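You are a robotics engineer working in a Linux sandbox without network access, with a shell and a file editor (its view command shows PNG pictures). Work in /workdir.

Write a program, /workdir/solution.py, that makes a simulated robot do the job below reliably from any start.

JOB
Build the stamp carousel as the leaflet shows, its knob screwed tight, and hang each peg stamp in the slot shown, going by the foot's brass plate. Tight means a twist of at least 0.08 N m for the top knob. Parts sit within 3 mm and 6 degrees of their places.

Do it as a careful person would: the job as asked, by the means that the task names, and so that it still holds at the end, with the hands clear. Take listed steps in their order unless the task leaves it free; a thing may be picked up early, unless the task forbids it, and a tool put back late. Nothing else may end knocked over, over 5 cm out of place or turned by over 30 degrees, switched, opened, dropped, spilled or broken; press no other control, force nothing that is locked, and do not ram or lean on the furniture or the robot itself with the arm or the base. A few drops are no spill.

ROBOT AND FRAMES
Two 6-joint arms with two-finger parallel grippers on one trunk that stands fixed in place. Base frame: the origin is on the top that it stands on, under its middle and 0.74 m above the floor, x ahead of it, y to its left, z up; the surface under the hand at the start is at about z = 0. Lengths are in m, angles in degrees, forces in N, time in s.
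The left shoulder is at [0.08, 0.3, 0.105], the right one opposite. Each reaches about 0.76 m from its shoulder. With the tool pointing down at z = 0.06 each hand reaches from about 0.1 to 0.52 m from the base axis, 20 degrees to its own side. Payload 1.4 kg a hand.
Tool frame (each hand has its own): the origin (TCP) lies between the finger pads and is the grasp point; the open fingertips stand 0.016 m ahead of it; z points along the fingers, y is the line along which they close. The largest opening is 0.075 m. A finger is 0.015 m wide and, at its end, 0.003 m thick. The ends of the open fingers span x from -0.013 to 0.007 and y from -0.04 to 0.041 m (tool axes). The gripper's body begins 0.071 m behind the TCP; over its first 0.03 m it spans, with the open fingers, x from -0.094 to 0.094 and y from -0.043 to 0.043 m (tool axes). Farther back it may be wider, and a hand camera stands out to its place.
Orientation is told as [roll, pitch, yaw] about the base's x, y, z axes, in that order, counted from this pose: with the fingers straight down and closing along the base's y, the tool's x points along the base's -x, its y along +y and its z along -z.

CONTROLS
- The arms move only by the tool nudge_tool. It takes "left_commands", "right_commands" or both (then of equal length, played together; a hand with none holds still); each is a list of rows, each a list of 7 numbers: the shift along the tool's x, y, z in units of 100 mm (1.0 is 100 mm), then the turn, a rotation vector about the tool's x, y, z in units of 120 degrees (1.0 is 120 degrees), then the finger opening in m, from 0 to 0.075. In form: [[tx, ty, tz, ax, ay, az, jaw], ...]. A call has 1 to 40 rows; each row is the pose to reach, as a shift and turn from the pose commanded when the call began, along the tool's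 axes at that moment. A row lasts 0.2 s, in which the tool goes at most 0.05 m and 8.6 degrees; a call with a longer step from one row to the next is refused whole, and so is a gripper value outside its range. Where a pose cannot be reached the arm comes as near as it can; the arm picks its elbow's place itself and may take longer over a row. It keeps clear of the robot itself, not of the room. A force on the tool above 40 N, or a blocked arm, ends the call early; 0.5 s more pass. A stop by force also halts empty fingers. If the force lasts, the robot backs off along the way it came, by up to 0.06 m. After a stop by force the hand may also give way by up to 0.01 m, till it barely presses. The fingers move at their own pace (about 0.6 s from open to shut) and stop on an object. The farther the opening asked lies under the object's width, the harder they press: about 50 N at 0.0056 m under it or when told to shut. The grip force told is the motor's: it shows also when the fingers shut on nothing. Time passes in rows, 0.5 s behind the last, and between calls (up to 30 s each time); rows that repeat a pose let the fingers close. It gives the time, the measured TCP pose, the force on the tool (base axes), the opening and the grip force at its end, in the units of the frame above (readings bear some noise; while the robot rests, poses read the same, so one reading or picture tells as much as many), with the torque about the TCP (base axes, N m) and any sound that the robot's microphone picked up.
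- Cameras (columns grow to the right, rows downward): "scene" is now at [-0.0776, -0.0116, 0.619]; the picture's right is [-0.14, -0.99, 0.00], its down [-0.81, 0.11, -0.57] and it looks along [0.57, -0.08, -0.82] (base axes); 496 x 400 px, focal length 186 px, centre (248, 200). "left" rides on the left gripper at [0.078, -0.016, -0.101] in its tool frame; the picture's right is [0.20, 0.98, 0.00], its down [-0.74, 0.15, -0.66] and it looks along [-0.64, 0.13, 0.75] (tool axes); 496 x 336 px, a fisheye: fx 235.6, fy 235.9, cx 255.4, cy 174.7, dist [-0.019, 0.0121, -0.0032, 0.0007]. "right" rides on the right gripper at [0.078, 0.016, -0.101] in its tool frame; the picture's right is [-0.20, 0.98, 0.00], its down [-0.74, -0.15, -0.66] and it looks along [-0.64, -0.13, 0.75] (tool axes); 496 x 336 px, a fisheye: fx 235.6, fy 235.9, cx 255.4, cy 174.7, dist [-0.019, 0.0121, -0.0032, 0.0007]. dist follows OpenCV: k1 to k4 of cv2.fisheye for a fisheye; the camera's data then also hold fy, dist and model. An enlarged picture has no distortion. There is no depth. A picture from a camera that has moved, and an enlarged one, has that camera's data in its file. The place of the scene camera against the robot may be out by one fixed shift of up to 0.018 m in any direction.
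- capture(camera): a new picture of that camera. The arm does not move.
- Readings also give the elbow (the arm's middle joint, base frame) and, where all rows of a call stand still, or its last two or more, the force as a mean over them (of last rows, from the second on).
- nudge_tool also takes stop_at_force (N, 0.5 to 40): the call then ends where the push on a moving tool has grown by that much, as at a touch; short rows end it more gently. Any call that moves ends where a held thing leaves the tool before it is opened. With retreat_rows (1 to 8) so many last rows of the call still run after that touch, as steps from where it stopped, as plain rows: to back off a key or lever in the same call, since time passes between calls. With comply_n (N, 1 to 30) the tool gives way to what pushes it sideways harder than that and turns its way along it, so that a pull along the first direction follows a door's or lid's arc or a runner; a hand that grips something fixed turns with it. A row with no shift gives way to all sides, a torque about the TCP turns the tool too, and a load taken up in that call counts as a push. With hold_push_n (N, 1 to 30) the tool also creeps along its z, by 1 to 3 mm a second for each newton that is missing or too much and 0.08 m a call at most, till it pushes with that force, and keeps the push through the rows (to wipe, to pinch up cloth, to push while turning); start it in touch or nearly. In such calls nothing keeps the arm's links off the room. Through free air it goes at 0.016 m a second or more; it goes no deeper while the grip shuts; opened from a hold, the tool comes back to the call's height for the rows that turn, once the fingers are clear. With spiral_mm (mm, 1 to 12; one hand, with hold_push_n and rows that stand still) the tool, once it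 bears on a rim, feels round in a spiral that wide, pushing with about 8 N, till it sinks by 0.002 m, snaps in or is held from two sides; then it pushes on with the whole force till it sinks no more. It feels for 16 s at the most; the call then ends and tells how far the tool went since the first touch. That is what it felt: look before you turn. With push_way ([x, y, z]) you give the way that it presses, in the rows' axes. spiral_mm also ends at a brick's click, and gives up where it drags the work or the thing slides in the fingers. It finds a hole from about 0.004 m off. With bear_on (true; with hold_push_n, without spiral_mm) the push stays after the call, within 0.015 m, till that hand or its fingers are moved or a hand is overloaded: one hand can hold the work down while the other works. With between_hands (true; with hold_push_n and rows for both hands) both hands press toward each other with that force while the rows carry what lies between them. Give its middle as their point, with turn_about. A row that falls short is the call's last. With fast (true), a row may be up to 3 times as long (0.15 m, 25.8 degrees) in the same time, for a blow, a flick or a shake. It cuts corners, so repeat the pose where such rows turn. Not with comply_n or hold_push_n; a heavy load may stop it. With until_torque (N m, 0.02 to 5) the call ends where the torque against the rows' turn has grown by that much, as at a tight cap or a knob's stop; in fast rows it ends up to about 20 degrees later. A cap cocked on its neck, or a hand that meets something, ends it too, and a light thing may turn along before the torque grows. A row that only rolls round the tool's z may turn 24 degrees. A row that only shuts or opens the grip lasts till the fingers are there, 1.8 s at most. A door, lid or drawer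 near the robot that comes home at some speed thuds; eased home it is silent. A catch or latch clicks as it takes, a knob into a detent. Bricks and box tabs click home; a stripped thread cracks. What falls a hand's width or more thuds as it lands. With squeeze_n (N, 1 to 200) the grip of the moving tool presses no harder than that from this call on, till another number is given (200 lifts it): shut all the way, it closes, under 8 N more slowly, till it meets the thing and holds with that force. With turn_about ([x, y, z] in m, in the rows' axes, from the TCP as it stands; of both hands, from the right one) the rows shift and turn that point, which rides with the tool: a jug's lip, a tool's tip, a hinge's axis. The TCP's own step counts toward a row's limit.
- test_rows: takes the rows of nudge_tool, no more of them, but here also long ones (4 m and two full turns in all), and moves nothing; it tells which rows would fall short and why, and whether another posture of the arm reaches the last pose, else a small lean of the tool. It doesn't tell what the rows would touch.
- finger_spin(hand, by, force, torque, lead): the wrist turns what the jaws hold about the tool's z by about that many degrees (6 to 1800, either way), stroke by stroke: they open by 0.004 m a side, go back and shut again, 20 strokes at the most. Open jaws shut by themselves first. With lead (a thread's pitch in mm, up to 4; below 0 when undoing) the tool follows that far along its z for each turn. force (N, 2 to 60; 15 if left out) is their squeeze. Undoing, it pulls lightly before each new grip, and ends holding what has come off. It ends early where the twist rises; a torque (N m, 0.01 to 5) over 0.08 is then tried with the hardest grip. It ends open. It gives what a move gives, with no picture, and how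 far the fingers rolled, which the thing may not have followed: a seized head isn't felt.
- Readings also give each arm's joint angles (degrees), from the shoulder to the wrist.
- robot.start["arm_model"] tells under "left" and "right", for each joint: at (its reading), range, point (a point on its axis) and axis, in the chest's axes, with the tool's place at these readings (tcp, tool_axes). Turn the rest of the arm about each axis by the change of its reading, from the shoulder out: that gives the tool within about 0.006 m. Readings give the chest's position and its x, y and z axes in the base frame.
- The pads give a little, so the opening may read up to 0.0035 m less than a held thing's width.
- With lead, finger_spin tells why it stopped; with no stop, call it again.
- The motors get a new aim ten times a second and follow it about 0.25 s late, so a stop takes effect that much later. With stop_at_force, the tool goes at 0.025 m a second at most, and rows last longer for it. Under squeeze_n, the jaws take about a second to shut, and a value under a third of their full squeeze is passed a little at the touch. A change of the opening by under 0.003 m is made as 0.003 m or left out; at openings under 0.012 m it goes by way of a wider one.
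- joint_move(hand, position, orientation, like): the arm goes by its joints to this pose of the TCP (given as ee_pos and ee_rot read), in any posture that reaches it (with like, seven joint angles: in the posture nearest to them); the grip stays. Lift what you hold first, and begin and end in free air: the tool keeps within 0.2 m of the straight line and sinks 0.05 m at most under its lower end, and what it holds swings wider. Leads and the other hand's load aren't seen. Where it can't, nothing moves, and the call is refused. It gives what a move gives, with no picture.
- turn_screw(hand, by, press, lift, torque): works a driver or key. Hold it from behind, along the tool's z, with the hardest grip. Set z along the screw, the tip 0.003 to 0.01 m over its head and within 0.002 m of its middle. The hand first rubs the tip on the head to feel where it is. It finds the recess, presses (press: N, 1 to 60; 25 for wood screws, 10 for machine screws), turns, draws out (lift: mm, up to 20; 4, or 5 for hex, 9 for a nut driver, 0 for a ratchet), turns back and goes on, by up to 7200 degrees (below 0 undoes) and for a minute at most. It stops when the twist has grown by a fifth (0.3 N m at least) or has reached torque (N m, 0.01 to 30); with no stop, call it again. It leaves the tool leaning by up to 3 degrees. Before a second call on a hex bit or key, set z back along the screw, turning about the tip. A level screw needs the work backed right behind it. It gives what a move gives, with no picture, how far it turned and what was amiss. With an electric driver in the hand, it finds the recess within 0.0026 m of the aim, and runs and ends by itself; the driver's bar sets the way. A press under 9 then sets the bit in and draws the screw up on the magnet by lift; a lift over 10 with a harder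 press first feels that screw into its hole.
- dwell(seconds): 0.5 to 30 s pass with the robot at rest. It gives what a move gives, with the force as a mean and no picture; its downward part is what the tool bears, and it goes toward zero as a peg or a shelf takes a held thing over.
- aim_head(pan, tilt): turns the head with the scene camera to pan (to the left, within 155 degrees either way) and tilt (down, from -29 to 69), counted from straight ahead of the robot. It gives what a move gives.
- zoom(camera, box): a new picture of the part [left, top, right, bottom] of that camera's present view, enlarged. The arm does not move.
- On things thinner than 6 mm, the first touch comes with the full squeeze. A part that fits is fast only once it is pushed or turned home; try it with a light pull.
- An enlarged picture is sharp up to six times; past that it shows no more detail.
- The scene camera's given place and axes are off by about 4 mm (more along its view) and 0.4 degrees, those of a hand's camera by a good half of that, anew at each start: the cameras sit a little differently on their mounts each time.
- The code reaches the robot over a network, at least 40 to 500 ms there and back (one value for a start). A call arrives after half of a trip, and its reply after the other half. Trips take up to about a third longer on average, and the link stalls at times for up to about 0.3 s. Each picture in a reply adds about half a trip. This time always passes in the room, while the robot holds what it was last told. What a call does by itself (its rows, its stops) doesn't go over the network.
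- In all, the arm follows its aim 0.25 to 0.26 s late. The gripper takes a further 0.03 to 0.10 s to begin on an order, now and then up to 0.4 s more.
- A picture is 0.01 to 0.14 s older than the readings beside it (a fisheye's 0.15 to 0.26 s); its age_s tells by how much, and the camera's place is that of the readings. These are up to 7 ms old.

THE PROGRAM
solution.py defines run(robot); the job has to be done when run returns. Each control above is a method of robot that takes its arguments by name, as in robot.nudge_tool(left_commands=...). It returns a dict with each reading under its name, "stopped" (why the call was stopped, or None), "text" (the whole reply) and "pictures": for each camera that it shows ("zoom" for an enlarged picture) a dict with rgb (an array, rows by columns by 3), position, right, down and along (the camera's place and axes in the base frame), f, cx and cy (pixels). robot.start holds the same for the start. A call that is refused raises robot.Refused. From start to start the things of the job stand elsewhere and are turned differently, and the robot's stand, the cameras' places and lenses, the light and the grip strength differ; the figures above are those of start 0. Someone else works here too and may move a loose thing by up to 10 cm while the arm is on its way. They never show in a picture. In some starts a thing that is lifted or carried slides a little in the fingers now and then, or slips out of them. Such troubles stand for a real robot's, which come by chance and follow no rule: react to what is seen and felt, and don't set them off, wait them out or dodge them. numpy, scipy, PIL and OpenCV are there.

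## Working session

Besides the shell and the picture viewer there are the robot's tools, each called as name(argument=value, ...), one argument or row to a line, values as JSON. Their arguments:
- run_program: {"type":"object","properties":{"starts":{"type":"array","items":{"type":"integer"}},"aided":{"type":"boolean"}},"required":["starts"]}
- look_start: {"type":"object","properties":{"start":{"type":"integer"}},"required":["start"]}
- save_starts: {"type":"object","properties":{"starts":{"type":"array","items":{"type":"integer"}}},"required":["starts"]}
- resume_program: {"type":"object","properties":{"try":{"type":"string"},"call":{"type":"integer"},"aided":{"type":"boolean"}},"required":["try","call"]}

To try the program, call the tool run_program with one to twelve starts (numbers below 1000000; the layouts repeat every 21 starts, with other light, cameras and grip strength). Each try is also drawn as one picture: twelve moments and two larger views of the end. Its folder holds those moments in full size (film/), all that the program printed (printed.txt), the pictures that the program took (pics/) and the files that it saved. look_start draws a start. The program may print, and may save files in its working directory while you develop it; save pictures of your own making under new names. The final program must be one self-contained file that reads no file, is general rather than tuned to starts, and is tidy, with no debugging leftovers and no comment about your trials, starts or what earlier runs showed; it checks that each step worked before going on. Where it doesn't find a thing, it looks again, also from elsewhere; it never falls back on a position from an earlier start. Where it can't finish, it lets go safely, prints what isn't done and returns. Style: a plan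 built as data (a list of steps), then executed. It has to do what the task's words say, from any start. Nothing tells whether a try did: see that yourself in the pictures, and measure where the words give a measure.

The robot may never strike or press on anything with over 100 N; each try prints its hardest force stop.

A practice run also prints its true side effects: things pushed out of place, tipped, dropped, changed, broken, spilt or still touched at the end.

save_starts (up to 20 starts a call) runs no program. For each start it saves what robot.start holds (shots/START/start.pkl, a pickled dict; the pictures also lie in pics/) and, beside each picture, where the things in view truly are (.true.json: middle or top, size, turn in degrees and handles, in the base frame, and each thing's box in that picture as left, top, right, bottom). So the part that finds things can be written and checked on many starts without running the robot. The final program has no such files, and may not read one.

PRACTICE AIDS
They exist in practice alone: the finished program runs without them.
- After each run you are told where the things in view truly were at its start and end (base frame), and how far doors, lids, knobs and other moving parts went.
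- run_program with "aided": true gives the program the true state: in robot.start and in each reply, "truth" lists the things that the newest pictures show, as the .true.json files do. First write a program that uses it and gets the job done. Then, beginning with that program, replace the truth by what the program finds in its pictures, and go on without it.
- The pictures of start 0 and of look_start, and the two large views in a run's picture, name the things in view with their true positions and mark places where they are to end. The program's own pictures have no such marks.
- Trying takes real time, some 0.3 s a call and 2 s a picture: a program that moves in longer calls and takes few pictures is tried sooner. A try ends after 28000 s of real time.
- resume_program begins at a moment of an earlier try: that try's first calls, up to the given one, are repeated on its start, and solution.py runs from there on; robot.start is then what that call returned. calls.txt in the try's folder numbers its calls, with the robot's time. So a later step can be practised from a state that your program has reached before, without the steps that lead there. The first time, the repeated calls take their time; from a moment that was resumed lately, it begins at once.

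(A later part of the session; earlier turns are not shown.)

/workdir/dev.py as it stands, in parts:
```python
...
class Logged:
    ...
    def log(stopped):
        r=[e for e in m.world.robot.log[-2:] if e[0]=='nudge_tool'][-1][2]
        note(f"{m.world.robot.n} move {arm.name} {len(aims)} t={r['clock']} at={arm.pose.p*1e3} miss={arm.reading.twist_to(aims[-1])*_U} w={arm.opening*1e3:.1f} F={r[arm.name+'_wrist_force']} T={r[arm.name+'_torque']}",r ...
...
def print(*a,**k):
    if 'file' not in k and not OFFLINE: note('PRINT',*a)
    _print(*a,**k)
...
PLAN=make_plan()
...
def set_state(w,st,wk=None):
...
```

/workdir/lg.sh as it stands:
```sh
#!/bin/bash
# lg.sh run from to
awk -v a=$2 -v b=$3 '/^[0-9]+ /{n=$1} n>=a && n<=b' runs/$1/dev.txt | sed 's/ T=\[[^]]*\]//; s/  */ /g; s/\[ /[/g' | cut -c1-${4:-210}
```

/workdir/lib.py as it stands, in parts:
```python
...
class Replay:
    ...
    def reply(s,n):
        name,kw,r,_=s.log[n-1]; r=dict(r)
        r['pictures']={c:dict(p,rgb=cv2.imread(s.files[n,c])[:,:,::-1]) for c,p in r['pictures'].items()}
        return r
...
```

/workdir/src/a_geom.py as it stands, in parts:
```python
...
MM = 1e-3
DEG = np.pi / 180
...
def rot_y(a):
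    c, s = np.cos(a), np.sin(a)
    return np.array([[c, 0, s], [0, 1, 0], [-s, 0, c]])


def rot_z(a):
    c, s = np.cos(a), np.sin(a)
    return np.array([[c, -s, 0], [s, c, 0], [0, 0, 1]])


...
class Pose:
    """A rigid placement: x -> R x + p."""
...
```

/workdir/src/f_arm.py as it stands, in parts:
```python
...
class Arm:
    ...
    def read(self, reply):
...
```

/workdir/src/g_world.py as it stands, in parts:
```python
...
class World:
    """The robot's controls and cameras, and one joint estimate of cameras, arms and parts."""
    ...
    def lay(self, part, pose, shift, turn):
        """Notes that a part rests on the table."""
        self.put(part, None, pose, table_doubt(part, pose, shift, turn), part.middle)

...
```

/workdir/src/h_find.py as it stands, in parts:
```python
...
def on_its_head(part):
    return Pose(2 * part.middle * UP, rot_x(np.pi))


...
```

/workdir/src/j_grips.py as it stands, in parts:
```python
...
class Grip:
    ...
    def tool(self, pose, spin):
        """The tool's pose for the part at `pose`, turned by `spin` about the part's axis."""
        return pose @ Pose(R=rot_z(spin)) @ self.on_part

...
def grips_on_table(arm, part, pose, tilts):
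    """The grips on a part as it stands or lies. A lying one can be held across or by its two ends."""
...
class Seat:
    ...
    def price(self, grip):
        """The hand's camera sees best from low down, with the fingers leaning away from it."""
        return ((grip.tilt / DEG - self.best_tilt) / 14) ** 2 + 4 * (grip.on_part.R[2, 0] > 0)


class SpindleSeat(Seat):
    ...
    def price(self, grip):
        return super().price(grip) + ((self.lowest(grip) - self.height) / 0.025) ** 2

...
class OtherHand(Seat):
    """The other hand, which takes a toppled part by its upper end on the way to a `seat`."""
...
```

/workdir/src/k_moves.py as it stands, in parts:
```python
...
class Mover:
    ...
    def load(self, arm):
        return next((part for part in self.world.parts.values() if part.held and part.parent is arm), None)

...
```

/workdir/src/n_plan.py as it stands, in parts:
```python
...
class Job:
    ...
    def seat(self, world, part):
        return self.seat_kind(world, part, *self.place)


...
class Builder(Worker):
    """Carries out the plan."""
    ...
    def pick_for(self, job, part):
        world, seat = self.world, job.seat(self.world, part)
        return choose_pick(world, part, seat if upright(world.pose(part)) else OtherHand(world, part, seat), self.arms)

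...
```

View /workdir/o.png

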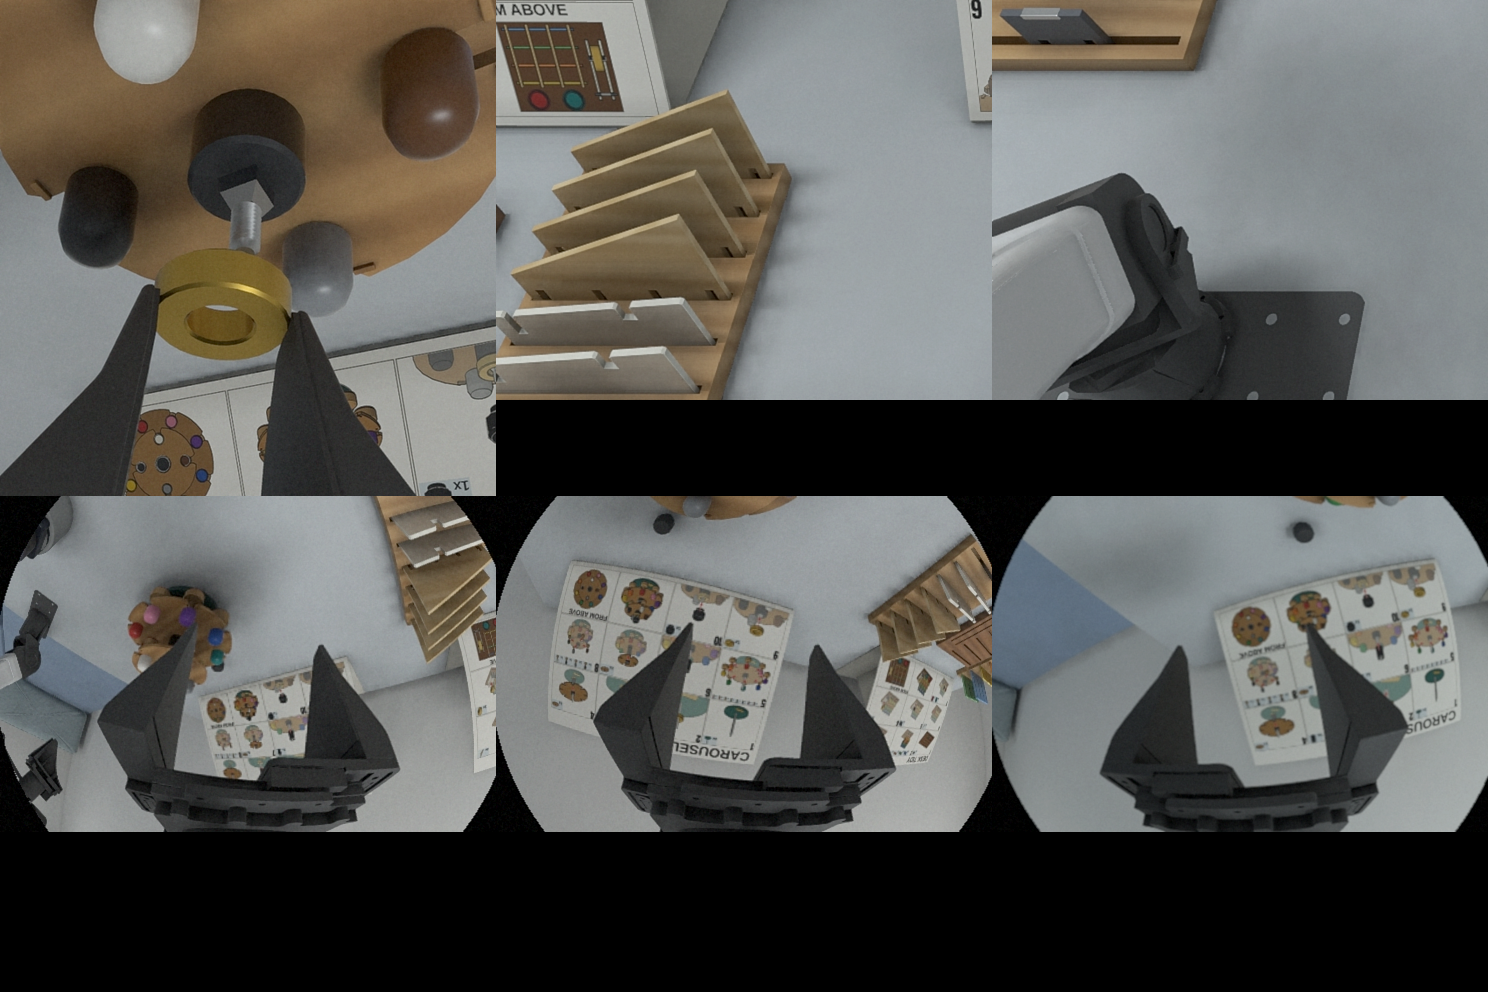

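```bash
cd /workdir && cat lib.py | head -60; python3 - <<'E'
from lib import *
R=Replay('032_start25'); first=int(open(R.dir+'/first.txt').read())
for n in range(640,657): print(n,R.log[n-first-1][0],list(R.log[n-first-1][2]['pictures']))
E
```

```text
import os; os.environ['OMP_NUM_THREADS']='1'; os.environ['OPENBLAS_NUM_THREADS']='1'
import pickle,json,glob,sys,time
for f in sorted(glob.glob('/workdir/src/*.py')): exec(compile(open(f).read(),f,'exec'))
from mont import mont
exec(compile(open('/workdir/dev.py').read(),'dev.py','exec'))
np.set_printoptions(precision=2,suppress=True,linewidth=200)
U=np.repeat([1e3,57.3],3)
def truth(start):
    out={}
    for t in json.load(open(f'/workdir/shots/{start}/pics/000_scene.true.json'))['things']:
        n=t['name']; w=n.split()
        k='foot' if 'foot' in n else w[1] if 'collar' in n or 'sleeve' in n or 'stamp' in n else n[0]+'wheel'
        if k in('collar','sleeve'): k+='2' if k+'1' in out else '1'
        out[k]=Pose([t['centre'][0],t['centre'][1],0],rot_z((t['yaw']-90)*DEG))
    return out
class Replay:
    class Refused(Exception): pass
    def __init__(s,run):
        s.dir=f'/workdir/runs/{run}'; s.log=pickle.load(open(s.dir+'/log.pkl','rb')); s.n=0
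        files=iter(sorted((f for f in glob.glob(s.dir+'/pics/*.png') if not os.path.basename(f).startswith('000_')),key=lambda f:int(os.path.basename(f).split('_')[0])))
        s.first=int(open(s.dir+'/dev.txt').read().split()[0])-1 if 0 else 0
        s.files={(n+1,c):next(files,None) for n,e in enumerate(s.log) for c in e[2]['pictures']}
        f=s.dir+'/start.pkl'
        s.start=pickle.load(open(f if os.path.exists(f) else f'/workdir/shots/{run.split("start")[1]}/start.pkl','rb'))
    def reply(s,n):
        name,kw,r,_=s.log[n-1]; r=dict(r)
        r['pictures']={c:dict(p,rgb=cv2.imread(s.files[n,c])[:,:,::-1]) for c,p in r['pictures'].items()}
        return r
    def __getattr__(s,name):
        def g(**kw):
            s.n+=1; assert s.log[s.n-1][0]==name,(s.n,name,s.log[s.n-1][0]); return s.reply(s.n)
        return g
def overlay(w,s,scale=1,gamma=0.7,label=False):
    view=s.view; im=(255*(view.rgb[:,:,::-1]/255.)**gamma).astype('u1'); im=cv2.resize(im,None,fx=scale,fy=scale,interpolation=cv2.INTER_CUBIC)
    x=w.belief.x; seen=set()
    for o in outlines(view,w.camera(s.camera,view,x)[0],{k:b[:2] for k,b in w.bodies(s.camera,x).items()}):
        if o.piece.material=='robot' or o.piece.kind=='rim': continue
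        for p in o.uv[o.free]: cv2.circle(im,tuple(np.round(((p+.5)*scale-.5)*8).astype(int)),6,(0,255,0),-1,cv2.LINE_AA,3)
        if label and o.name not in seen: cv2.putText(im,o.name,tuple((o.uv.max(0)*scale).astype(int)),0,0.5,(0,255,255),1); seen.add(o.name)
    return im

def snapshot(run,n,_c={}):
    """World and sighting as they were just before the measure at call n."""
    if run not in _c: _c[run]=Replay(run)
    R=_c[run]; st=pickle.load(open(f'{R.dir}/m/{n:04d}.pkl','rb')); w=World(R); set_state(w,st)
    first=int(open(R.dir+'/first.txt').read()) if os.path.exists(R.dir+'/first.txt') else 0
    pic=list(R.reply(n-first)['pictures'].values())[0]
    return w,w.sighting(st['camera'],View(pic)),st['names']
def snaps(run): return sorted(int(os.path.basename(f)[:-4]) for f in glob.glob(f'/workdir/runs/{run}/m/*.pkl'))
def verdicts(w,s,names,scale=1,gamma=0.6):
    view=s.view; im=(255*(view.rgb[:,:,::-1]/255.)**gamma).astype('u1'); im=cv2.resize(im,None,fx=scale,fy=scale,interpolation=cv2.INTER_CUBIC)
    x=w.belief.x; cam,cs=w.camera(s.camera,view,x); B=w.bodies(s.camera,x); seen=outlines(view,cam,{k:b[:2] for k,b in B.items()})
    for name in names:
        ps=[o for o in seen if o.name==name and o.free.any()]
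        if not ps: continue
        t=Trace(view,name,ps,cam,cs,*B[name][1:]); t.search(s.image,4); t.evidence(0*x,0)
        for p,f,a in zip(t.uv,t.support>0.15,t.alien): cv2.circle(im,tuple(np.round(((p+.5)*scale-.5)*8).astype(int)),9,(0,255,0) if f else (0,0,255) if a else (0,255,255),-1,cv2.LINE_AA,3)
    return im
640 capture ['left']
641 zoom ['zoom']
642 nudge_tool []
643 zoom ['zoom']
644 nudge_tool []
645 dwell []
646 nudge_tool []
647 nudge_tool []
648 nudge_tool []
649 zoom ['zoom']
650 zoom ['zoom']
651 zoom ['zoom']
652 zoom ['zoom']
653 zoom ['zoom']
654 zoom ['zoom']
655 nudge_tool []
656 capture ['left']
```

```bash
cd /workdir && ls runs/032_start25/pics | head -5; python3 - <<'E'
import re
s=open('lib.py').read()
s=s.replace("""        s.first=int(open(s.dir+'/dev.txt').read().split()[0])-1 if 0 else 0
""","""        files=list(files); extra=len(files)-sum(len(e[2]['pictures']) for e in s.log); files=iter(files[extra:] if 0<extra<=3 and os.path.exists(s.dir+'/first.txt') else files)
""")
open('lib.py','w').write(s)
E
cat > t71.py <<'E'
from lib import *
R=Replay('032_start25'); first=int(open(R.dir+'/first.txt').read())
g=lambda n:list(R.reply(n-first)['pictures'].values())[0]['rgb'][:,:,::-1]
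ims=[g(n) for n in range(649,655)]
im=np.vstack([np.hstack(ims[:3]),np.hstack(ims[3:])])
a=cv2.resize(im[150:398,560:808],None,fx=2,fy=2,interpolation=cv2.INTER_CUBIC)
cv2.imwrite('o.png',(255*(np.hstack([g(631),g(643),a])/255.)**0.75).astype('u1'))
E
python3 t71.py
```

```text
1000_left.json
1000_left.png
1002_left.json
1002_left.png
1004_left.json
```

View /workdir/o.png

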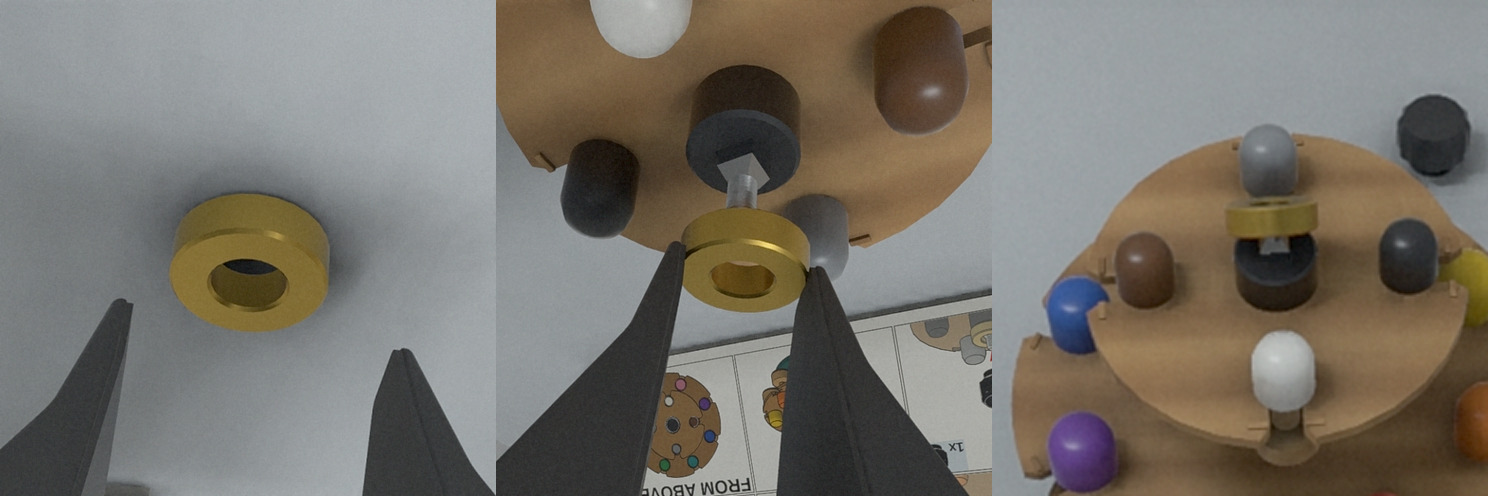

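```bash
cd /workdir && cat slips.py; python3 slips.py 024 025 028 030 032 2>&1 | cut -c1-200; grep -h "zoom.*held collar" runs/030_start*/dev.txt runs/028_start*/dev.txt | sed 's/.*held //; s/onfoot.*//' | awk 'NR%4==1' | cut -c1-80 | head -50
```

```text
import glob,re,sys,json,numpy as np,pickle
for d in sorted(sum((glob.glob(f'runs/{a}_start*') for a in sys.argv[1:]),[])):
    L=open(d+'/dev.txt').read().split('\n')
    for i,l in enumerate(L):
        if 'has slipped' in l:
            name=l.split(': ')[1].split()[0]; mv=L[i-1]; at=re.search(r'at=\[(.*?)\]',mv).group(1).split()
            k=max(j for j in range(i) if L[j].startswith('=====')); frm=re.search(r'at \[(.*?)\]',L[k]).group(1).split()
            nm=sum(' move ' in x for x in L[k:i]); ww=[j for j in range(k,i) if ' move ' in L[j] and float(re.search(r'w=([\d.]+)',L[j]).group(1))<28.5]
            land=next((re.search(name+r':([\d.]+)@\[(.*?)\]\[(.*?)\]',x) for x in L[i:] if x.startswith('find') and re.search(name+r':[\d.]+@',x)),None)
            print(d[5:],name,'from',frm[:2],'move',len(ww),mv.split()[3],'slip at',at,'->',land and (land.group(1),land.group(2).split()[:2],land.group(3).split()[2]))
025_start11 yellow from ['198.2', '253.'] move 3 24 slip at ['286.7', '113.3', '233.9'] -> ('0.91', ['480.9', '51.1'], '-0.1')
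025_start11 yellow from ['479.9', '51.1'] move 3 27 slip at ['178.', '-72.', '162.9'] -> ('0.99', ['212.5', '-219.3'], '-0.1')
025_start17 lwheel from ['425.8', '-178.4'] move 3 18 slip at ['423.6', '-183.5', '177.3'] -> ('1.00', ['431.5', '-175.9'], '1.')
025_start19 lwheel from ['425.', '-196.2'] move 3 21 slip at ['417.9', '-196.8', '187.6'] -> ('1.00', ['430.9', '-194.5'], '1.')
028_start13 red from ['155.5', '76.7'] move 3 12 slip at ['197.3', '45.8', '118.9'] -> ('0.95', ['157.7', '99.'], '-0.1')
028_start13 red from ['157.8', '98.6'] move 3 11 slip at ['176.5', '12.9', '117.1'] -> ('0.99', ['242.8', '159.1'], '-0.1')
028_start13 red from ['242.8', '159.1'] move 3 22 slip at ['241.6', '163.9', '84.7'] -> ('0.97', ['282.7', '135.'], '-0.1')
028_start13 red from ['282.7', '135.'] move 2 6 slip at ['285.8', '131.8', '64.6'] -> ('0.97', ['270.2', '110.8'], '-0.1')
028_start13 pink from ['321.3', '299.9'] move 3 16 slip at ['318.7', '291.9', '129.9'] -> ('0.96', ['296.4', '277.9'], '-0.1')
028_start19 pink from ['310.9', '282.5'] move 2 6 slip at ['308.4', '283.8', '92.9'] -> ('0.95', ['291.5', '281.2'], '-0.1')
028_start33 white from ['271.4', '-230.5'] move 3 15 slip at ['274.4', '-39.2', '180.7'] -> ('0.77', ['317.', '-86.'], '-0.1')
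028_start38 sleeve1 from ['386.3', '162.6'] move 3 15 slip at ['386.6', '162.2', '177.5'] -> ('0.98', ['368.8', '98.3'], '0.')
030_start25 sleeve2 from ['506.5', '-21.3'] move 3 14 slip at ['500.1', '-23.6', '191.9'] -> ('0.69', ['267.3', '71.1'], '0.')
030_start26 black from ['344.4', '-309.4'] move 3 6 slip at ['340.2', '-309.7', '86.7'] -> ('1.00', ['343.7', '-309.5'], '1.')
030_start29 knob from ['464.1', '5.8'] move 3 23 slip at ['295.3', '-13.2', '192.3'] -> None
030_start31 collar1 from ['430.6', '241.7'] move 2 6 slip at ['424.8', '240.9', '54.'] -> ('1.00', ['431.4', '241.5'], '1.')
030_start37 pink from ['207.1', '252.8'] move 3 11 slip at ['235.4', '206.5', '122.5'] -> ('0.93', ['255.3', '256.6'], '-0.1')
032_start25 sleeve2 from ['356.9', '236.5'] move 3 15 slip at ['327.7', '178.9', '106.1'] -> ('0.74', ['312.1', '134.6'], '0.')
032_start25 white from ['255.1', '-154.5'] move 3 13 slip at ['243.1', '-47.', '174.8'] -> ('0.71', ['226.4', '-70.1'], '-0.1')
032_start25 collar2 from ['450.', '239.7'] move 5 3 slip at ['293.6', '26.6', '169.1'] -> ('0.78', ['306.5', '26.2'], '0.')
collar2 0.96/64 off=[ 0.2 -0.1 -0.1  0.1  0.1 -0. ] 
collar1 0.98/62 off=[-0.6 -0.   1.  -0.1  0.   0. ] 
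collar2 0.99/63 off=[-0.3  0.   0.5  0.2 -0.1 -0.2] 
collar2 0.90/62 off=[ 1.2 -0.2 -1.   0.1  1.5  0.1] 
collar1 0.90/58 off=[-0.4 -0.1  1.3  0.3  0.6 -0.1] 
collar1 0.99/62 off=[ 0.  -0.1  0.7 -0.   0.4 -0. ] 
collar2 0.94/61 off=[ 0.6 -0.1  0.6  0.   0.   0. ] 
collar1 0.98/59 off=[ 0.2 -0.1  0.2 -0.2  0.1  0.1] 
collar2 0.97/61 off=[ 0.3  0.   0.4 -0.3  0.5  0.1] 
collar1 0.98/65 off=[ 0.1 -0.2  0.4  0.1 -0.   0. ] 
collar2 0.99/64 off=[-0.4 -0.   1.1 -0.1  0.3  0. ] 
collar1 0.96/62 off=[-0.1 -0.1  0.7 -0.  -0.1 -0.2] 
collar2 0.99/65 off=[-0.4 -0.1  0.7  0.2 -0.2 -0.1] 
collar1 0.99/61 off=[-0.4 -0.   1.6 -0.2  0.5  0.2] 
collar2 0.98/62 off=[ 0.2 -0.1  1.  -0.   0.4  0. ] 
collar1 0.97/64 off=[ 0.6 -0.1  0.3  0.2  0.4 -0.1] 
collar2 0.97/62 off=[-0.1 -0.   1.7  0.3  0.  -0.5] 
collar2 0.99/62 off=[-0.2 -0.1  0.4  0.   0.5  0.1] 
collar2 0.98/64 off=[ 0.4 -0.   2.5  0.2  0.1  0. ] 
collar2 0.90/57 off=[ 0.  -0.2  0.6  0.   0.3 -0. ] 
collar1 0.98/63 off=[ 0.2  0.1  1.7 -0.3  0.5  0.2] 
collar1 0.96/65 off=[-0.3 -0.1  0.8 -0.1 -0.2  0. ] 
collar1 0.93/60 off=[ 1.8 -0.4 -0.  -0.   2.  -0.2] 
collar2 0.98/62 off=[-0.1  0.1  1.5 -0.   0.  -0. ] 
collar1 0.94/62 off=[ 0.3 -0.   0.6 -0.1  0.1  0. ] 
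collar2 0.99/62 off=[ 0.2 -0.1  0.5 -0.3  0.1  0.1] 
collar1 0.98/62 off=[-0.2 -0.1  1.1  0.1  0.2 -0.1] 
collar1 0.97/62 off=[-0.5 -0.1  0.9  0.2 -0.2 -0.2] 
collar2 0.92/59 off=[ 0.7  0.1 -0.2  0.1  0.4  0.2] 
collar1 0.96/61 off=[ 0.6  0.1  1.3 -0.3  0.   0.1] 
collar1 0.93/60 off=[-0.1 -0.   0.4 -0.4  0.1  0.1] 
collar2 0.98/62 off=[-0.2  0.1  1.6 -0.2  0.3  0.2] 
collar2 0.97/62 off=[ 0.6  0.   0.1 -0.3  0.3  0.4] 
```

```bash
cd /workdir && grep -n "PRINT\|=====\|^find.*@\|DONE\|CHECK" runs/032_start25/dev.txt | cut -c1-170 | head -50; cat t61.py; grep -n "def upright" -A3 src/*.py
```

```text
36:find right sleeve2:0.89@[391.5  49.8  10.3][ 0.8 -0.6  0. ]
39:CHECKPOINT 336 survey
42:find right sleeve2:0.74@[420.1  28.1  10.3][-0.8  0.6  0. ]
52:PRINT the upper sleeve: there is no way to set sleeve2 aside
55:find left sleeve2:0.79@[392.4  49.6  10.3][ 0.8 -0.6  0. ]
56:===== sleeve2 left tilt 98 spin 0 cost 18.2/14.7 at [392.4  49.6  10.3] out [0. 0. 0.]
72:PRINT the upper sleeve: sleeve2 was hard to reach
75:find left sleeve2:0.81@[356.9 236.5  10.3][-0.4 -0.9  0. ]
76:===== sleeve2 left tilt 82 spin 0 cost 12.2/5.3 at [356.9 236.5  10.3] out [0. 0. 0.]
85:PRINT the upper sleeve: sleeve2 has slipped out of the fingers
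93:find left sleeve2:0.74@[312.1 134.6  10.3][-0.2 -1.   0. ]
97:find left sleeve2:0.88@[303.5  99.   10.3][0.2 1.  0. ]
98:===== sleeve2 left tilt 66 spin 0 cost 1.3/0.6 at [303.5  99.   10.3] out [ 1.5 15.9  0. ]
114:PRINT the upper sleeve: sleeve2 was hard to reach
117:find left sleeve2:0.75@[320.9 289.   10.3][ 0.1 -1.   0. ]
118:===== sleeve2 left tilt 75 spin 0 cost 5.9/3.8 at [320.9 289.   10.3] out [0. 0. 0.]
134:PRINT the upper sleeve: sleeve2 was hard to reach
135:===== sleeve2 left tilt 94 spin 0 cost 5.1/0.7 at [349.4 201.2  10.3] out [0. 0. 0.]
170:DONE the upper sleeve off [0.1 0.  0.3] [ 0.  -0.1  0. ] wheel [ 0. -0.  0.] calls 129 real 250 cpu 50
171:CHECKPOINT 466 the upper sleeve
172:===== swheel left tilt 28 spin 130 cost 0.7/0.0 at [168.7 -50.3   0. ] out [0. 0. 0.]
201:DONE the small wheel off [ 0.2 -0.3  0.7] [0.1 0.1 0.2] wheel [0.1 0.1 0.2] calls 28 real 40 cpu 4
202:CHECKPOINT 495 the small wheel
203:===== white right tilt 22 spin 40 cost 4.3/0.0 at [ 255.1 -154.5    0. ] out [0. 0. 0.]
213:PRINT the small white stamp: white has slipped out of the fingers
230:find left white:0.71@[226.4 -70.1  10.6][ 0.6  0.8 -0.1]
234:find right white:0.90@[226.4 -69.5  10.6][ 0.6  0.8 -0.1]
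235:===== white right tilt 125 spin 0 cost 8.3/3.5 at [226.4 -69.5  10.6] out [-16.5 -22.6   0. ]
268:DONE the small white stamp off [-0.4  0.   0.1] [-0.1 -0.2  0. ] wheel [ 0.2  0.1 -0.6] calls 63 real 144 cpu 52
269:CHECKPOINT 559 the small white stamp
270:===== grey right tilt 22 spin 20 cost 7.2/0.0 at [ 304.2 -203.6    0. ] out [0. 0. 0.]
291:DONE the small grey stamp off [-0.8 -0.2 -0.1] [-0.2  0.2  0. ] wheel [-0.  -0.   0.3] calls 20 real 30 cpu 2
292:CHECKPOINT 580 the small grey stamp
293:===== black right tilt 22 spin 10 cost 4.3/0.1 at [ 188.1 -189.8    0. ] out [0. 0. 0.]
315:DONE the small black stamp off [-0.  -0.7  0. ] [0.2 0.6 0. ] wheel [-0.3 -0.  -0.5] calls 21 real 31 cpu 2
316:CHECKPOINT 602 the small black stamp
317:===== brown right tilt 30 spin 350 cost 5.6/0.1 at [ 249.  -242.2    0. ] out [0. 0. 0.]
339:DONE the small brown stamp off [-0.7  0.1 -0. ] [-0.2 -0.6  0. ] wheel [ 0.   0.1 -0.2] calls 21 real 35 cpu 2
340:CHECKPOINT 624 the small brown stamp
344:CHECKPOINT 627 the inspection
345:===== collar2 left tilt 22 spin 350 cost 4.0/0.0 at [450.  239.7   0. ] out [0. 0. 0.]
363:PRINT the upper collar: collar2 has slipped out of the fingers
430:PRINT the upper collar: a part is not found
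494:PRINT the upper collar: a part is not found
558:PRINT the upper collar: a part is not found
560:find scene collar2:0.78@[306.5  26.2 127.2][-1.  0.  0.]
564:PRINT the upper collar: collar2 is not under the hand
629:PRINT the upper collar: a part is not found
693:PRINT the upper collar: a part is not found
757:PRINT the upper collar: a part is not found
from lib import *
run,n=sys.argv[1].split(':'); R=Replay(run); w=World(R); k=Builder(w); set_state(w,pickle.load(open(f'{R.dir}/ck{n}.pkl','rb')))
p=w.parts[sys.argv[2]]; job=[j for s in PLAN for j in s if p.name in j.choices][0]
print(w.pose(p).p*1e3,w.pose(p).axis,(w.pose(p)(p.middle*UP)-w.pose(w.foot).p)*1e3)
def show(pk): return pk and (pk.grip.arm.name,'cost %.1f/%.1f'%(pk.cost,pk.crowding),'ends' if pk.grip.by_ends else 'across',pk.grip.tool(w.pose(p),pk.spin).axis,pk.way_out*1e3)
t=time.time(); print('direct',show(k.pick_for(job,p)),time.time()-t)
for arm,seat in list(k.spare_seats(p))[:4]: print(arm.name,seat.home.p*1e3,show(choose_pick(w,p,seat,[arm])))
src/a_geom.py:120:def upright(pose):
src/a_geom.py-121-    return pose.axis[2] > 0.9
src/a_geom.py-122-
src/a_geom.py-123-
```

```bash
cd /workdir && cat src/i_space.py
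```

```text
# ---------------------------------------------------------------- room to move

def finger_points():
    z, back, thick = np.array(FINGER_SECTIONS[::-1], float).T
    points = []
    for depth in (16, 12, 8, 3, -3, -10, -18, -27, -36, -45, -54, -62):
        rear = np.interp(depth, z, back)
        for x in np.linspace(rear, 7, int(np.clip((7 - rear) / 5, 3, 9))):
            points += [[x, 0, depth, 0], [x, np.interp(depth, z, thick), depth, 0]]
    return np.array(points) * MM


def palm_balls(side):
    balls = [[x, y, -68, 6] for x in np.linspace(-88, 1, 10) for y in np.linspace(-37, 37, 8)]
    balls += [[x, y, -82, 13] for x in np.linspace(-81, -6, 5) for y in (-30, 0, 30)]
    balls += [[-44, 0, z, 32] for z in (-110, -140, -170)] + [[-84, 0, -102, 19]]
    balls += [[-16 + 88 * t, -16 * side * t, -123 + 7 * t, 8] for t in np.linspace(0, 1, 9)] + [[88, -18 * side, -112, 20]]
    return np.array(balls) * MM


def cylinders_of(part):
    """Upright cylinders around the part's pieces: height of the middle, radius, half height."""
    rows = []
    for piece in part.shape:
        if piece.kind != 'mark':
            top = piece.points[:, 2].max()
            bottom = piece.points[:, 2].min() - piece.thickness
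            rows.append([(top + bottom) / 2, np.hypot(*piece.points[:, :2].T).max(), (top - bottom) / 2])
    return np.array(rows)


def skin_points(part):
    """Points on the part's surface, as balls of no size."""
    rings = [circle(radius, middle + up * half, int(12 + radius / 0.002)) for middle, radius, half in cylinders_of(part) for up in (-1, 0, 1)]
    return np.pad(np.vstack(rings), ((0, 0), (0, 1)))


FLIGHT_FLOOR, SPINDLE_TOP = 62 * MM, DIM['foot']['z3'] * MM
FINGER_POINTS = finger_points()
PALM_BALLS = {side: palm_balls(side) for side in (1, -1)}
# The robot's mast, and the columns and base plates of its arms: middle, axis, radius, half height.
FIXTURES = [[0, 0, 0.35, 0, 0, 1, 0.065, 0.35]] + [row for y in (0.3, -0.3) for row in ([0.06, y, 0.04, 0, 0, 1, 0.055, 0.04], [0.06, y, 0.005, 0, 1, 0, 0.058, 0.124])]


def placed(balls, pose):
    return np.c_[pose(balls[:, :3]), balls[:, 3]]


def hand_balls(arm, opening, load=None):
    """Balls (x, y, z, radius) in the tool's frame for a hand and its load (part, pose in the hand)."""
    finger = FINGER_POINTS + [0, opening / 2, 0, 0]
    balls = [finger, finger * [1, -1, 1, 1], PALM_BALLS[arm.side]]
    if load:
        balls.append(placed(skin_points(load[0]), load[1]))
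    return np.vstack(balls)


def elbow_room(arm, q, balls):
    """How far a hand stays out of the zones round its own upper arm and the other shoulder, which the robot does not enter."""
    tool, joints, _ = arm.chain(q)
    points, way = tool(balls[:, :3]), unit(joints[2] - joints[1])
    along = ((points - joints[1]) @ way).clip(0, UPPER_ARM)
    own = np.linalg.norm(points - joints[1] - along[:, None] * way, axis=1) - np.interp(along, (0, 0.04), (0.048, 0.04))
    other = np.linalg.norm(points - vec(0.08, -0.3 * arm.side, 0.105), axis=1) - 0.055
    return min((np.minimum(own, other) - balls[:, 3]).min(), 0.03)


class Space:
    """The things that a hand has to keep clear of: other things on the table, the robot's fixed parts, the job's parts, and further `balls`."""

    def __init__(self, world, without=(), balls=()):
        frames, rows, self.owners = world.frames(world.belief.x), list(FIXTURES), [None] * (2 + len(FIXTURES))
        for part in world.parts.values():
            if part.known and part not in without and not part.held:
                pose = frames[part][0]
                rows += [[*pose(middle * UP), *pose.axis, radius, half] for middle, radius, half in cylinders_of(part)]
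                self.owners += [part] * len(cylinders_of(part))
        self.rows = np.array(rows + [[*ball[:3], *UP, ball[3], ball[3]] for ball in balls])
        self.clutter, self.fence = world.clutter, world.fence
        self.floor = FLIGHT_FLOOR if world.foot.known else SPINDLE_TOP + 0.025

    def gaps(self, pose, balls):
        """The distance of the balls from the table, from the clutter and from each other thing, up to 3 cm."""
        points, radii = pose(balls[:, :3]), balls[:, 3:]
        size = np.hypot(self.rows[:, 6], self.rows[:, 7])[:, None] + 0.03
        near = np.all((self.rows[:, :3] + size > (points - radii).min(0)) & (self.rows[:, :3] - size < (points + radii).max(0)), 1)
        middle, axis, (radius, half) = self.rows[near, :3], self.rows[near, 3:6], self.rows[near, 6:].T
        along = points @ axis.T - np.sum(middle * axis, 1)
        square_distance = np.sum(points ** 2, 1)[:, None] - 2 * points @ middle.T + np.sum(middle ** 2, 1)
        side, end = np.sqrt(np.maximum(square_distance - along ** 2, 0)) - radius, np.abs(along) - half
        distance = np.minimum(np.maximum(side, end), 0) + np.hypot(np.maximum(side, 0), np.maximum(end, 0))
        gaps = np.full(len(self.rows), 0.03)
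        gaps[near] = (distance - radii).min(0)
        clutter = min((((points @ faces[:, :3].T + faces[:, 3]).max(1, keepdims=True) - radii).min() for faces in self.clutter), default=1)
        return np.minimum(np.r_[(points[:, 2:] - radii).min(), clutter, gaps], 0.03)

    def room(self, arm, pose, balls):
        """The gaps of an arm's hand, followed by that to the robot's own arms."""
        return np.r_[self.gaps(pose, balls), elbow_room(arm, arm.joints_for(pose), balls)]

    def neighbours(self, poses, balls, within):
        """The loose parts that come this near to the balls at any of these poses, the nearest first."""
        gaps = np.min([self.gaps(pose, balls) for pose in poses], 0)
        near = dict.fromkeys(self.owners[k] for k in np.argsort(gaps) if gaps[k] < within)
        return [part for part in near if part and part.loose and part.name != 'foot']

    def screening(self, eye, point):
        """How much stands in the line of sight: 0 for nothing, 1 or more for each thing that blocks it."""
        sight = np.pad(np.linspace(eye, point, 30), ((0, 0), (0, 1)))
        return float(np.sum(np.maximum(0, 1 - self.gaps(Pose(), sight)[1:] / 0.012)))

    def outreach(self, pose, balls):
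        """How far low parts of the hand stand out of the area where the parts were laid out."""
        points = pose(balls[:, :3])
        beyond = (points[:, :2] @ self.fence[:, :2].T + self.fence[:, 2]).max(1) + balls[:, 3]
        return float((beyond - 0.3 * (points[:, 2] - balls[:, 3])).max())


def fence_around(points):
    """The sides (normal, offset) of the smallest box along the base's axes that holds these places."""
    low, high = np.min(points, 0), np.max(points, 0)
    return np.array([[1, 0, -high[0]], [0, 1, -high[1]], [-1, 0, 0.0], [0, -1, low[1]]])


def line(a, b, step=0.012):
    """Poses from a to b, without a."""
    twist = a.twist_to(b)
    count = int(np.ceil(max(norm(twist[:3]) / step, norm(twist[3:]) / (5 * DEG), 1)))
    return [a.nudged(twist * (k + 1) / count) for k in range(count)]


def swing(arm, a, b):
    """Tool poses on the way between two sets of joint angles, without the first."""
    count = int(np.ceil(max(np.abs(b - a).max() / (4 * DEG), norm(arm.pose_at(a).p - arm.pose_at(b).p) / 0.012, 1)))
    return [arm.pose_at(a + (b - a) * (k + 1) / count) for k in range(count)]


def raised(arm, pose, height):
    """Joint angles for this pose lifted to a height, drawn away from the nearer shoulder, and leaning out as far as that takes."""
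    rise, away = max(0, height - pose.p[2]), (pose.p - arm.shoulder * [1, arm.side * np.sign(pose.p[1]), 1]) * [1, 1, 0]
    top = pose.p + rise * UP + np.clip(0.17 - norm(away), 0, 2 * rise) * unit(away)
    across = np.cross(unit((top - arm.shoulder) * [1, 1, 0]), UP)
    for lean in np.arange(0, 61, 4) * DEG:
        q = arm.joints_for(Pose(top, rot(across * lean) @ pose.R))
        if joint_margin(q) > (3 * DEG if rise else 0):
            return q
    return None


def route(space, arm, start, goal, balls):
    """The lowest way from one pose to another that keeps well clear of everything, or None."""
    first, last = arm.joints_for(start), arm.joints_for(goal)
    if first is None or joint_margin(last) < 0:
        return None
    ends = [(pose.p, space.room(arm, pose, balls)) for pose in (start, goal)]
    best, best_slack, tops = None, -0.008, [first, last]
    lowest = min(max(pose.p[2], pose.p[2] + space.floor - (pose(balls[:, :3])[:, 2] - balls[:, 3]).min()) for pose in (start, goal))
    for height in np.arange(lowest, max(0.3, lowest, start.p[2], goal.p[2]) + 0.01, 0.015):
        tops = [top if q is None else q for top, q in zip(tops, (raised(arm, start, height), raised(arm, goal, height)))]
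        corners = [first, *tops, last]
        legs = [swing(arm, a, b) for a, b in zip(corners, corners[1:]) if norm(a - b) > 1e-4]
        slack = 0.0
        for pose in (pose for leg in legs for pose in leg):
            wanted = np.min([gaps - 0.002 + 0.1 * norm(pose.p - p) for p, gaps in ends], 0).clip(None, 0.016)
            gaps = space.room(arm, pose, balls)
            slack = min(slack, (gaps - wanted).min() if np.all(gaps > wanted.clip(None, 0.004)) else -1)
            if slack < best_slack:
                break
        if slack == 0:
            return legs
        if slack > best_slack:
            best, best_slack = legs, slack
    return best
```

```bash
cd /workdir && ./lg.sh 032_start25 336 440 150 | grep -v " move " | head -70; cat > t72.py <<'E'
from lib import *
def show(w,p,pk): return pk and (pk.grip.arm.name,'cost %.1f/%.1f'%(pk.cost,pk.crowding),'ends' if pk.grip.by_ends else 'across %.0f'%(pk.grip.pivot*1e3),pk.grip.tool(w.pose(p),pk.spin).axis)
R=Replay('032_start25'); w=World(R); k=Builder(w); set_state(w,pickle.load(open(f'{R.dir}/m/{int(sys.argv[1]):04d}.pkl','rb')))
p=w.parts['sleeve2']; job=PLAN[4][0]
for pos,ax in [((392.4,49.6),(0.8,-0.6)),((356.9,236.5),(-.4,-.9)),((303.5,99),(.2,1)),((320.9,289),(.1,-1)),((349.4,201.2),None)][:4]:
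    pose=Pose([pos[0]*MM,pos[1]*MM,0.0103],rot_z(np.arctan2(ax[1],ax[0]))@rot_y(np.pi/2))
    for flip in (0,1):
        w.lay(p,pose@on_its_head(p) if flip else pose,1,1); t=time.time()
        print(pos,flip,show(w,p,k.pick_for(job,p)),round(time.time()-t,1))
oh=OtherHand(w,p,job.seat(w,p))
for g in grips_on_table(w.arms['left'],p,w.pose(p),oh.tilts): print(round(g.pivot*1e3),g.by_ends,round(g.tilt/DEG),g.on_part.R[2,0].round(1),round(oh.price(g),1),end=' | ')
E
```

```text
338 see right full n=228 low= dtool=[-0.3 0.9 0.4 -0.4 -0. 0.1]
find right sleeve2:0.74@[420.1 28.1 10.3][-0.8 0.6 0. ]
342 see left full n=191 low= dtool=[-0.2 -0.6 0.1 0.1 0.1 -0.1]
353 see scene zoom n=646 low=
PRINT the upper sleeve: there is no way to set sleeve2 aside
355 see left full n=173 low= dtool=[0.1 0.1 0.9 0.2 0.1 0.1]
find left sleeve2:0.79@[392.4 49.6 10.3][0.8 -0.6 0. ]
===== sleeve2 left tilt 98 spin 0 cost 18.2/14.7 at [392.4 49.6 10.3] out [0. 0. 0.]
358 see left full n=169 low= dtool=[0.6 0.5 0.4 0. -0. 0.1]
360 see left zoom n=207 low= dtool=[-0.2 -0.4 -0.3 0. 0.1 -0.1]
365 see left full n=44 low= dtool=[1.2 -0.1 0.8 0. -0.3 0. ] held sleeve2 0.93/26 off=[-1.1 -0.3 0.1 -0.1 -0. -0.3] onfoot=[-61. -173.1 74. ] lean=[-2
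366 see left zoom n=83 low= dtool=[-0. -0. 0. -0. -0. -0.] held sleeve2 0.98/85 off=[-0.7 -0.3 -0.5 -0.5 -0.4 -0.2] onfoot=[-60.7 -172.7 74.5] lean=[-
371 see left full n=52 low= dtool=[1. 0.7 0.8 0.1 -0.2 0.1]
PRINT the upper sleeve: sleeve2 was hard to reach
373 see left full n=145 low= dtool=[-0.1 -0. 1.3 -0.1 -0.1 0.2]
find left sleeve2:0.81@[356.9 236.5 10.3][-0.4 -0.9 0. ]
===== sleeve2 left tilt 82 spin 0 cost 12.2/5.3 at [356.9 236.5 10.3] out [0. 0. 0.]
376 see left full n=51 low= dtool=[1. 0.4 0.9 0. -0.3 0.1]
378 see left zoom n=117 low= dtool=[0.3 0.5 0. 0. -0. -0. ]
PRINT the upper sleeve: sleeve2 has slipped out of the fingers
392 see scene zoom n=645 low=
find scene sleeve2:0.57
394 see left full n=162 low= dtool=[-0.1 -1. 0.5 -0.2 -0.1 -0. ]
find left sleeve2:0.74@[312.1 134.6 10.3][-0.2 -1. 0. ]
397 see left full n=160 low= dtool=[0.4 -0.3 0.1 0.1 -0. 0.2]
find left sleeve2:0.88@[303.5 99. 10.3][0.2 1. 0. ]
===== sleeve2 left tilt 66 spin 0 cost 1.3/0.6 at [303.5 99. 10.3] out [1.5 15.9 0. ]
400 see left full n=148 low= dtool=[0.7 -0.4 0.6 -0.1 -0.2 0.2]
402 see left zoom n=175 low= dtool=[0.2 0. 1.6 -0.2 0.1 0.1]
407 see left full n=60 low= dtool=[1.1 -0.8 0.6 -0.2 -0.1 0.4] held sleeve2 1.00/19 off=[0.1 0.2 0.2 -0.1 -0.4 0.2] onfoot=[-44.1 -258.1 70.9] lean=[1
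408 see left zoom n=60 low= dtool=[0. 0. -0. 0. 0. -0.] held sleeve2 1.00/60 off=[0.1 0.3 0.2 -0.1 0.7 0.2] onfoot=[-44.2 -258.1 70.9] lean=[1.2 57.3]
413 see left full n=62 low= dtool=[0.5 -0.3 0.5 -0.1 -0.1 0.3]
PRINT the upper sleeve: sleeve2 was hard to reach
415 see left full n=72 low= dtool=[-0.3 0.1 0.9 -0.2 -0.2 0.1]
find left sleeve2:0.75@[320.9 289. 10.3][0.1 -1. 0. ]
===== sleeve2 left tilt 75 spin 0 cost 5.9/3.8 at [320.9 289. 10.3] out [0. 0. 0.]
418 see left full n=61 low= dtool=[1. -0.6 0.7 -0.2 -0.1 0.2]
420 see left zoom n=141 low= dtool=[0. -0.2 0.3 0.1 0. 0. ]
425 see left full n=34 low= dtool=[1.4 0.1 0.9 0.1 -0.3 -0. ] held sleeve2 0.98/14 off=[0.3 -0.3 0.3 -0. -1.1 0.1] onfoot=[-63.4 -172.6 72.1] lean=[-2
426 see left zoom n=52 low= dtool=[-0. 0. 0. -0. -0. -0.] held sleeve2 0.99/52 off=[0.1 -0. -0.1 -0.1 0.4 0.1] onfoot=[-63.3 -172.9 72.5] lean=[-29.3 
431 see left full n=40 low= dtool=[0.2 0.5 1. 0.1 -0.2 0. ]
PRINT the upper sleeve: sleeve2 was hard to reach
===== sleeve2 left tilt 94 spin 0 cost 5.1/0.7 at [349.4 201.2 10.3] out [0. 0. 0.]
433 see left full n=67 low=foot:0.64/7 dtool=[-0.1 0.5 0.5 -0.1 0.1 0.2]
435 see left zoom n=142 low= dtool=[-0.6 -0.6 -0. 0. 0. -0. ]
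440 see left zoom n=84 low= dtool=[0. -0. -0. 0. 0. 0.] held sleeve2 1.00/84 off=[-1.3 -0.1 1. -0.2 -0.6 -0.1] onfoot=[-87.4 176.5 145.2] lean=[47.6 1
```

```bash
cd /workdir && python3 t72.py 355
```

```text
(392.4, 49.6) 0 None 0.6
(392.4, 49.6) 1 ('right', 'cost 20.6/13.8', 'across 7', array([ 0.11, -0.08, -0.99])) 1.0
(356.9, 236.5) 0 ('left', 'cost 7.2/0.3', 'across 7', array([ 0.06,  0.13, -0.99])) 2.4
(356.9, 236.5) 1 ('left', 'cost 4.8/0.5', 'across 7', array([ 0.03,  0.06, -1.  ])) 2.3
(303.5, 99) 0 None 0.6
(303.5, 99) 1 ('left', 'cost 4.1/0.5', 'across 7', array([-0.08, -0.4 , -0.91])) 1.4
(320.9, 289) 0 None 1.8
(320.9, 289) 1 ('left', 'cost 3.7/0.4', 'across 7', array([-0.04,  0.4 , -0.91])) 2.1
7 False 66 -0.9 inf | 7 False 75 -1.0 inf | 7 False 86 -1.0 inf | 7 False 98 -1.0 15.5 | 7 False 110 -0.9 13.6 | 7 False 122 -0.8 11.9 | 7 False 132 -0.7 9.3 | 7 False 114 0.9 3.3 | 7 False 105 1.0 3.7 | 7 False 94 1.0 4.4 | 7 False 82 1.0 6.9 | 7 False 70 0.9 6.6 | 7 False 58 0.8 inf | 7 False 48 0.7 inf | 28 False 66 -0.9 inf | 28 False 75 -1.0 inf | 28 False 86 -1.0 inf | 28 False 98 -1.0 inf | 28 False 110 -0.9 inf | 28 False 122 -0.8 inf | 28 False 132 -0.7 inf | 28 False 114 0.9 inf | 28 False 105 1.0 inf | 28 False 94 1.0 inf | 28 False 82 1.0 inf | 28 False 70 0.9 inf | 28 False 58 0.8 inf | 28 False 48 0.7 inf | 18 True 90 -0.0 inf | 18 True 90 -0.0 inf | 18 True 90 -0.0 inf | 18 True 90 -0.0 inf | 18 True 90 -0.0 inf | 18 True 90 -0.0 inf | 18 True 90 -0.0 inf | 18 True 90 0.0 inf | 18 True 90 0.0 inf | 18 True 90 0.0 inf | 18 True 90 0.0 inf | 18 True 90 0.0 inf | 18 True 90 0.0 inf | 18 True 90 0.0 inf | 
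```

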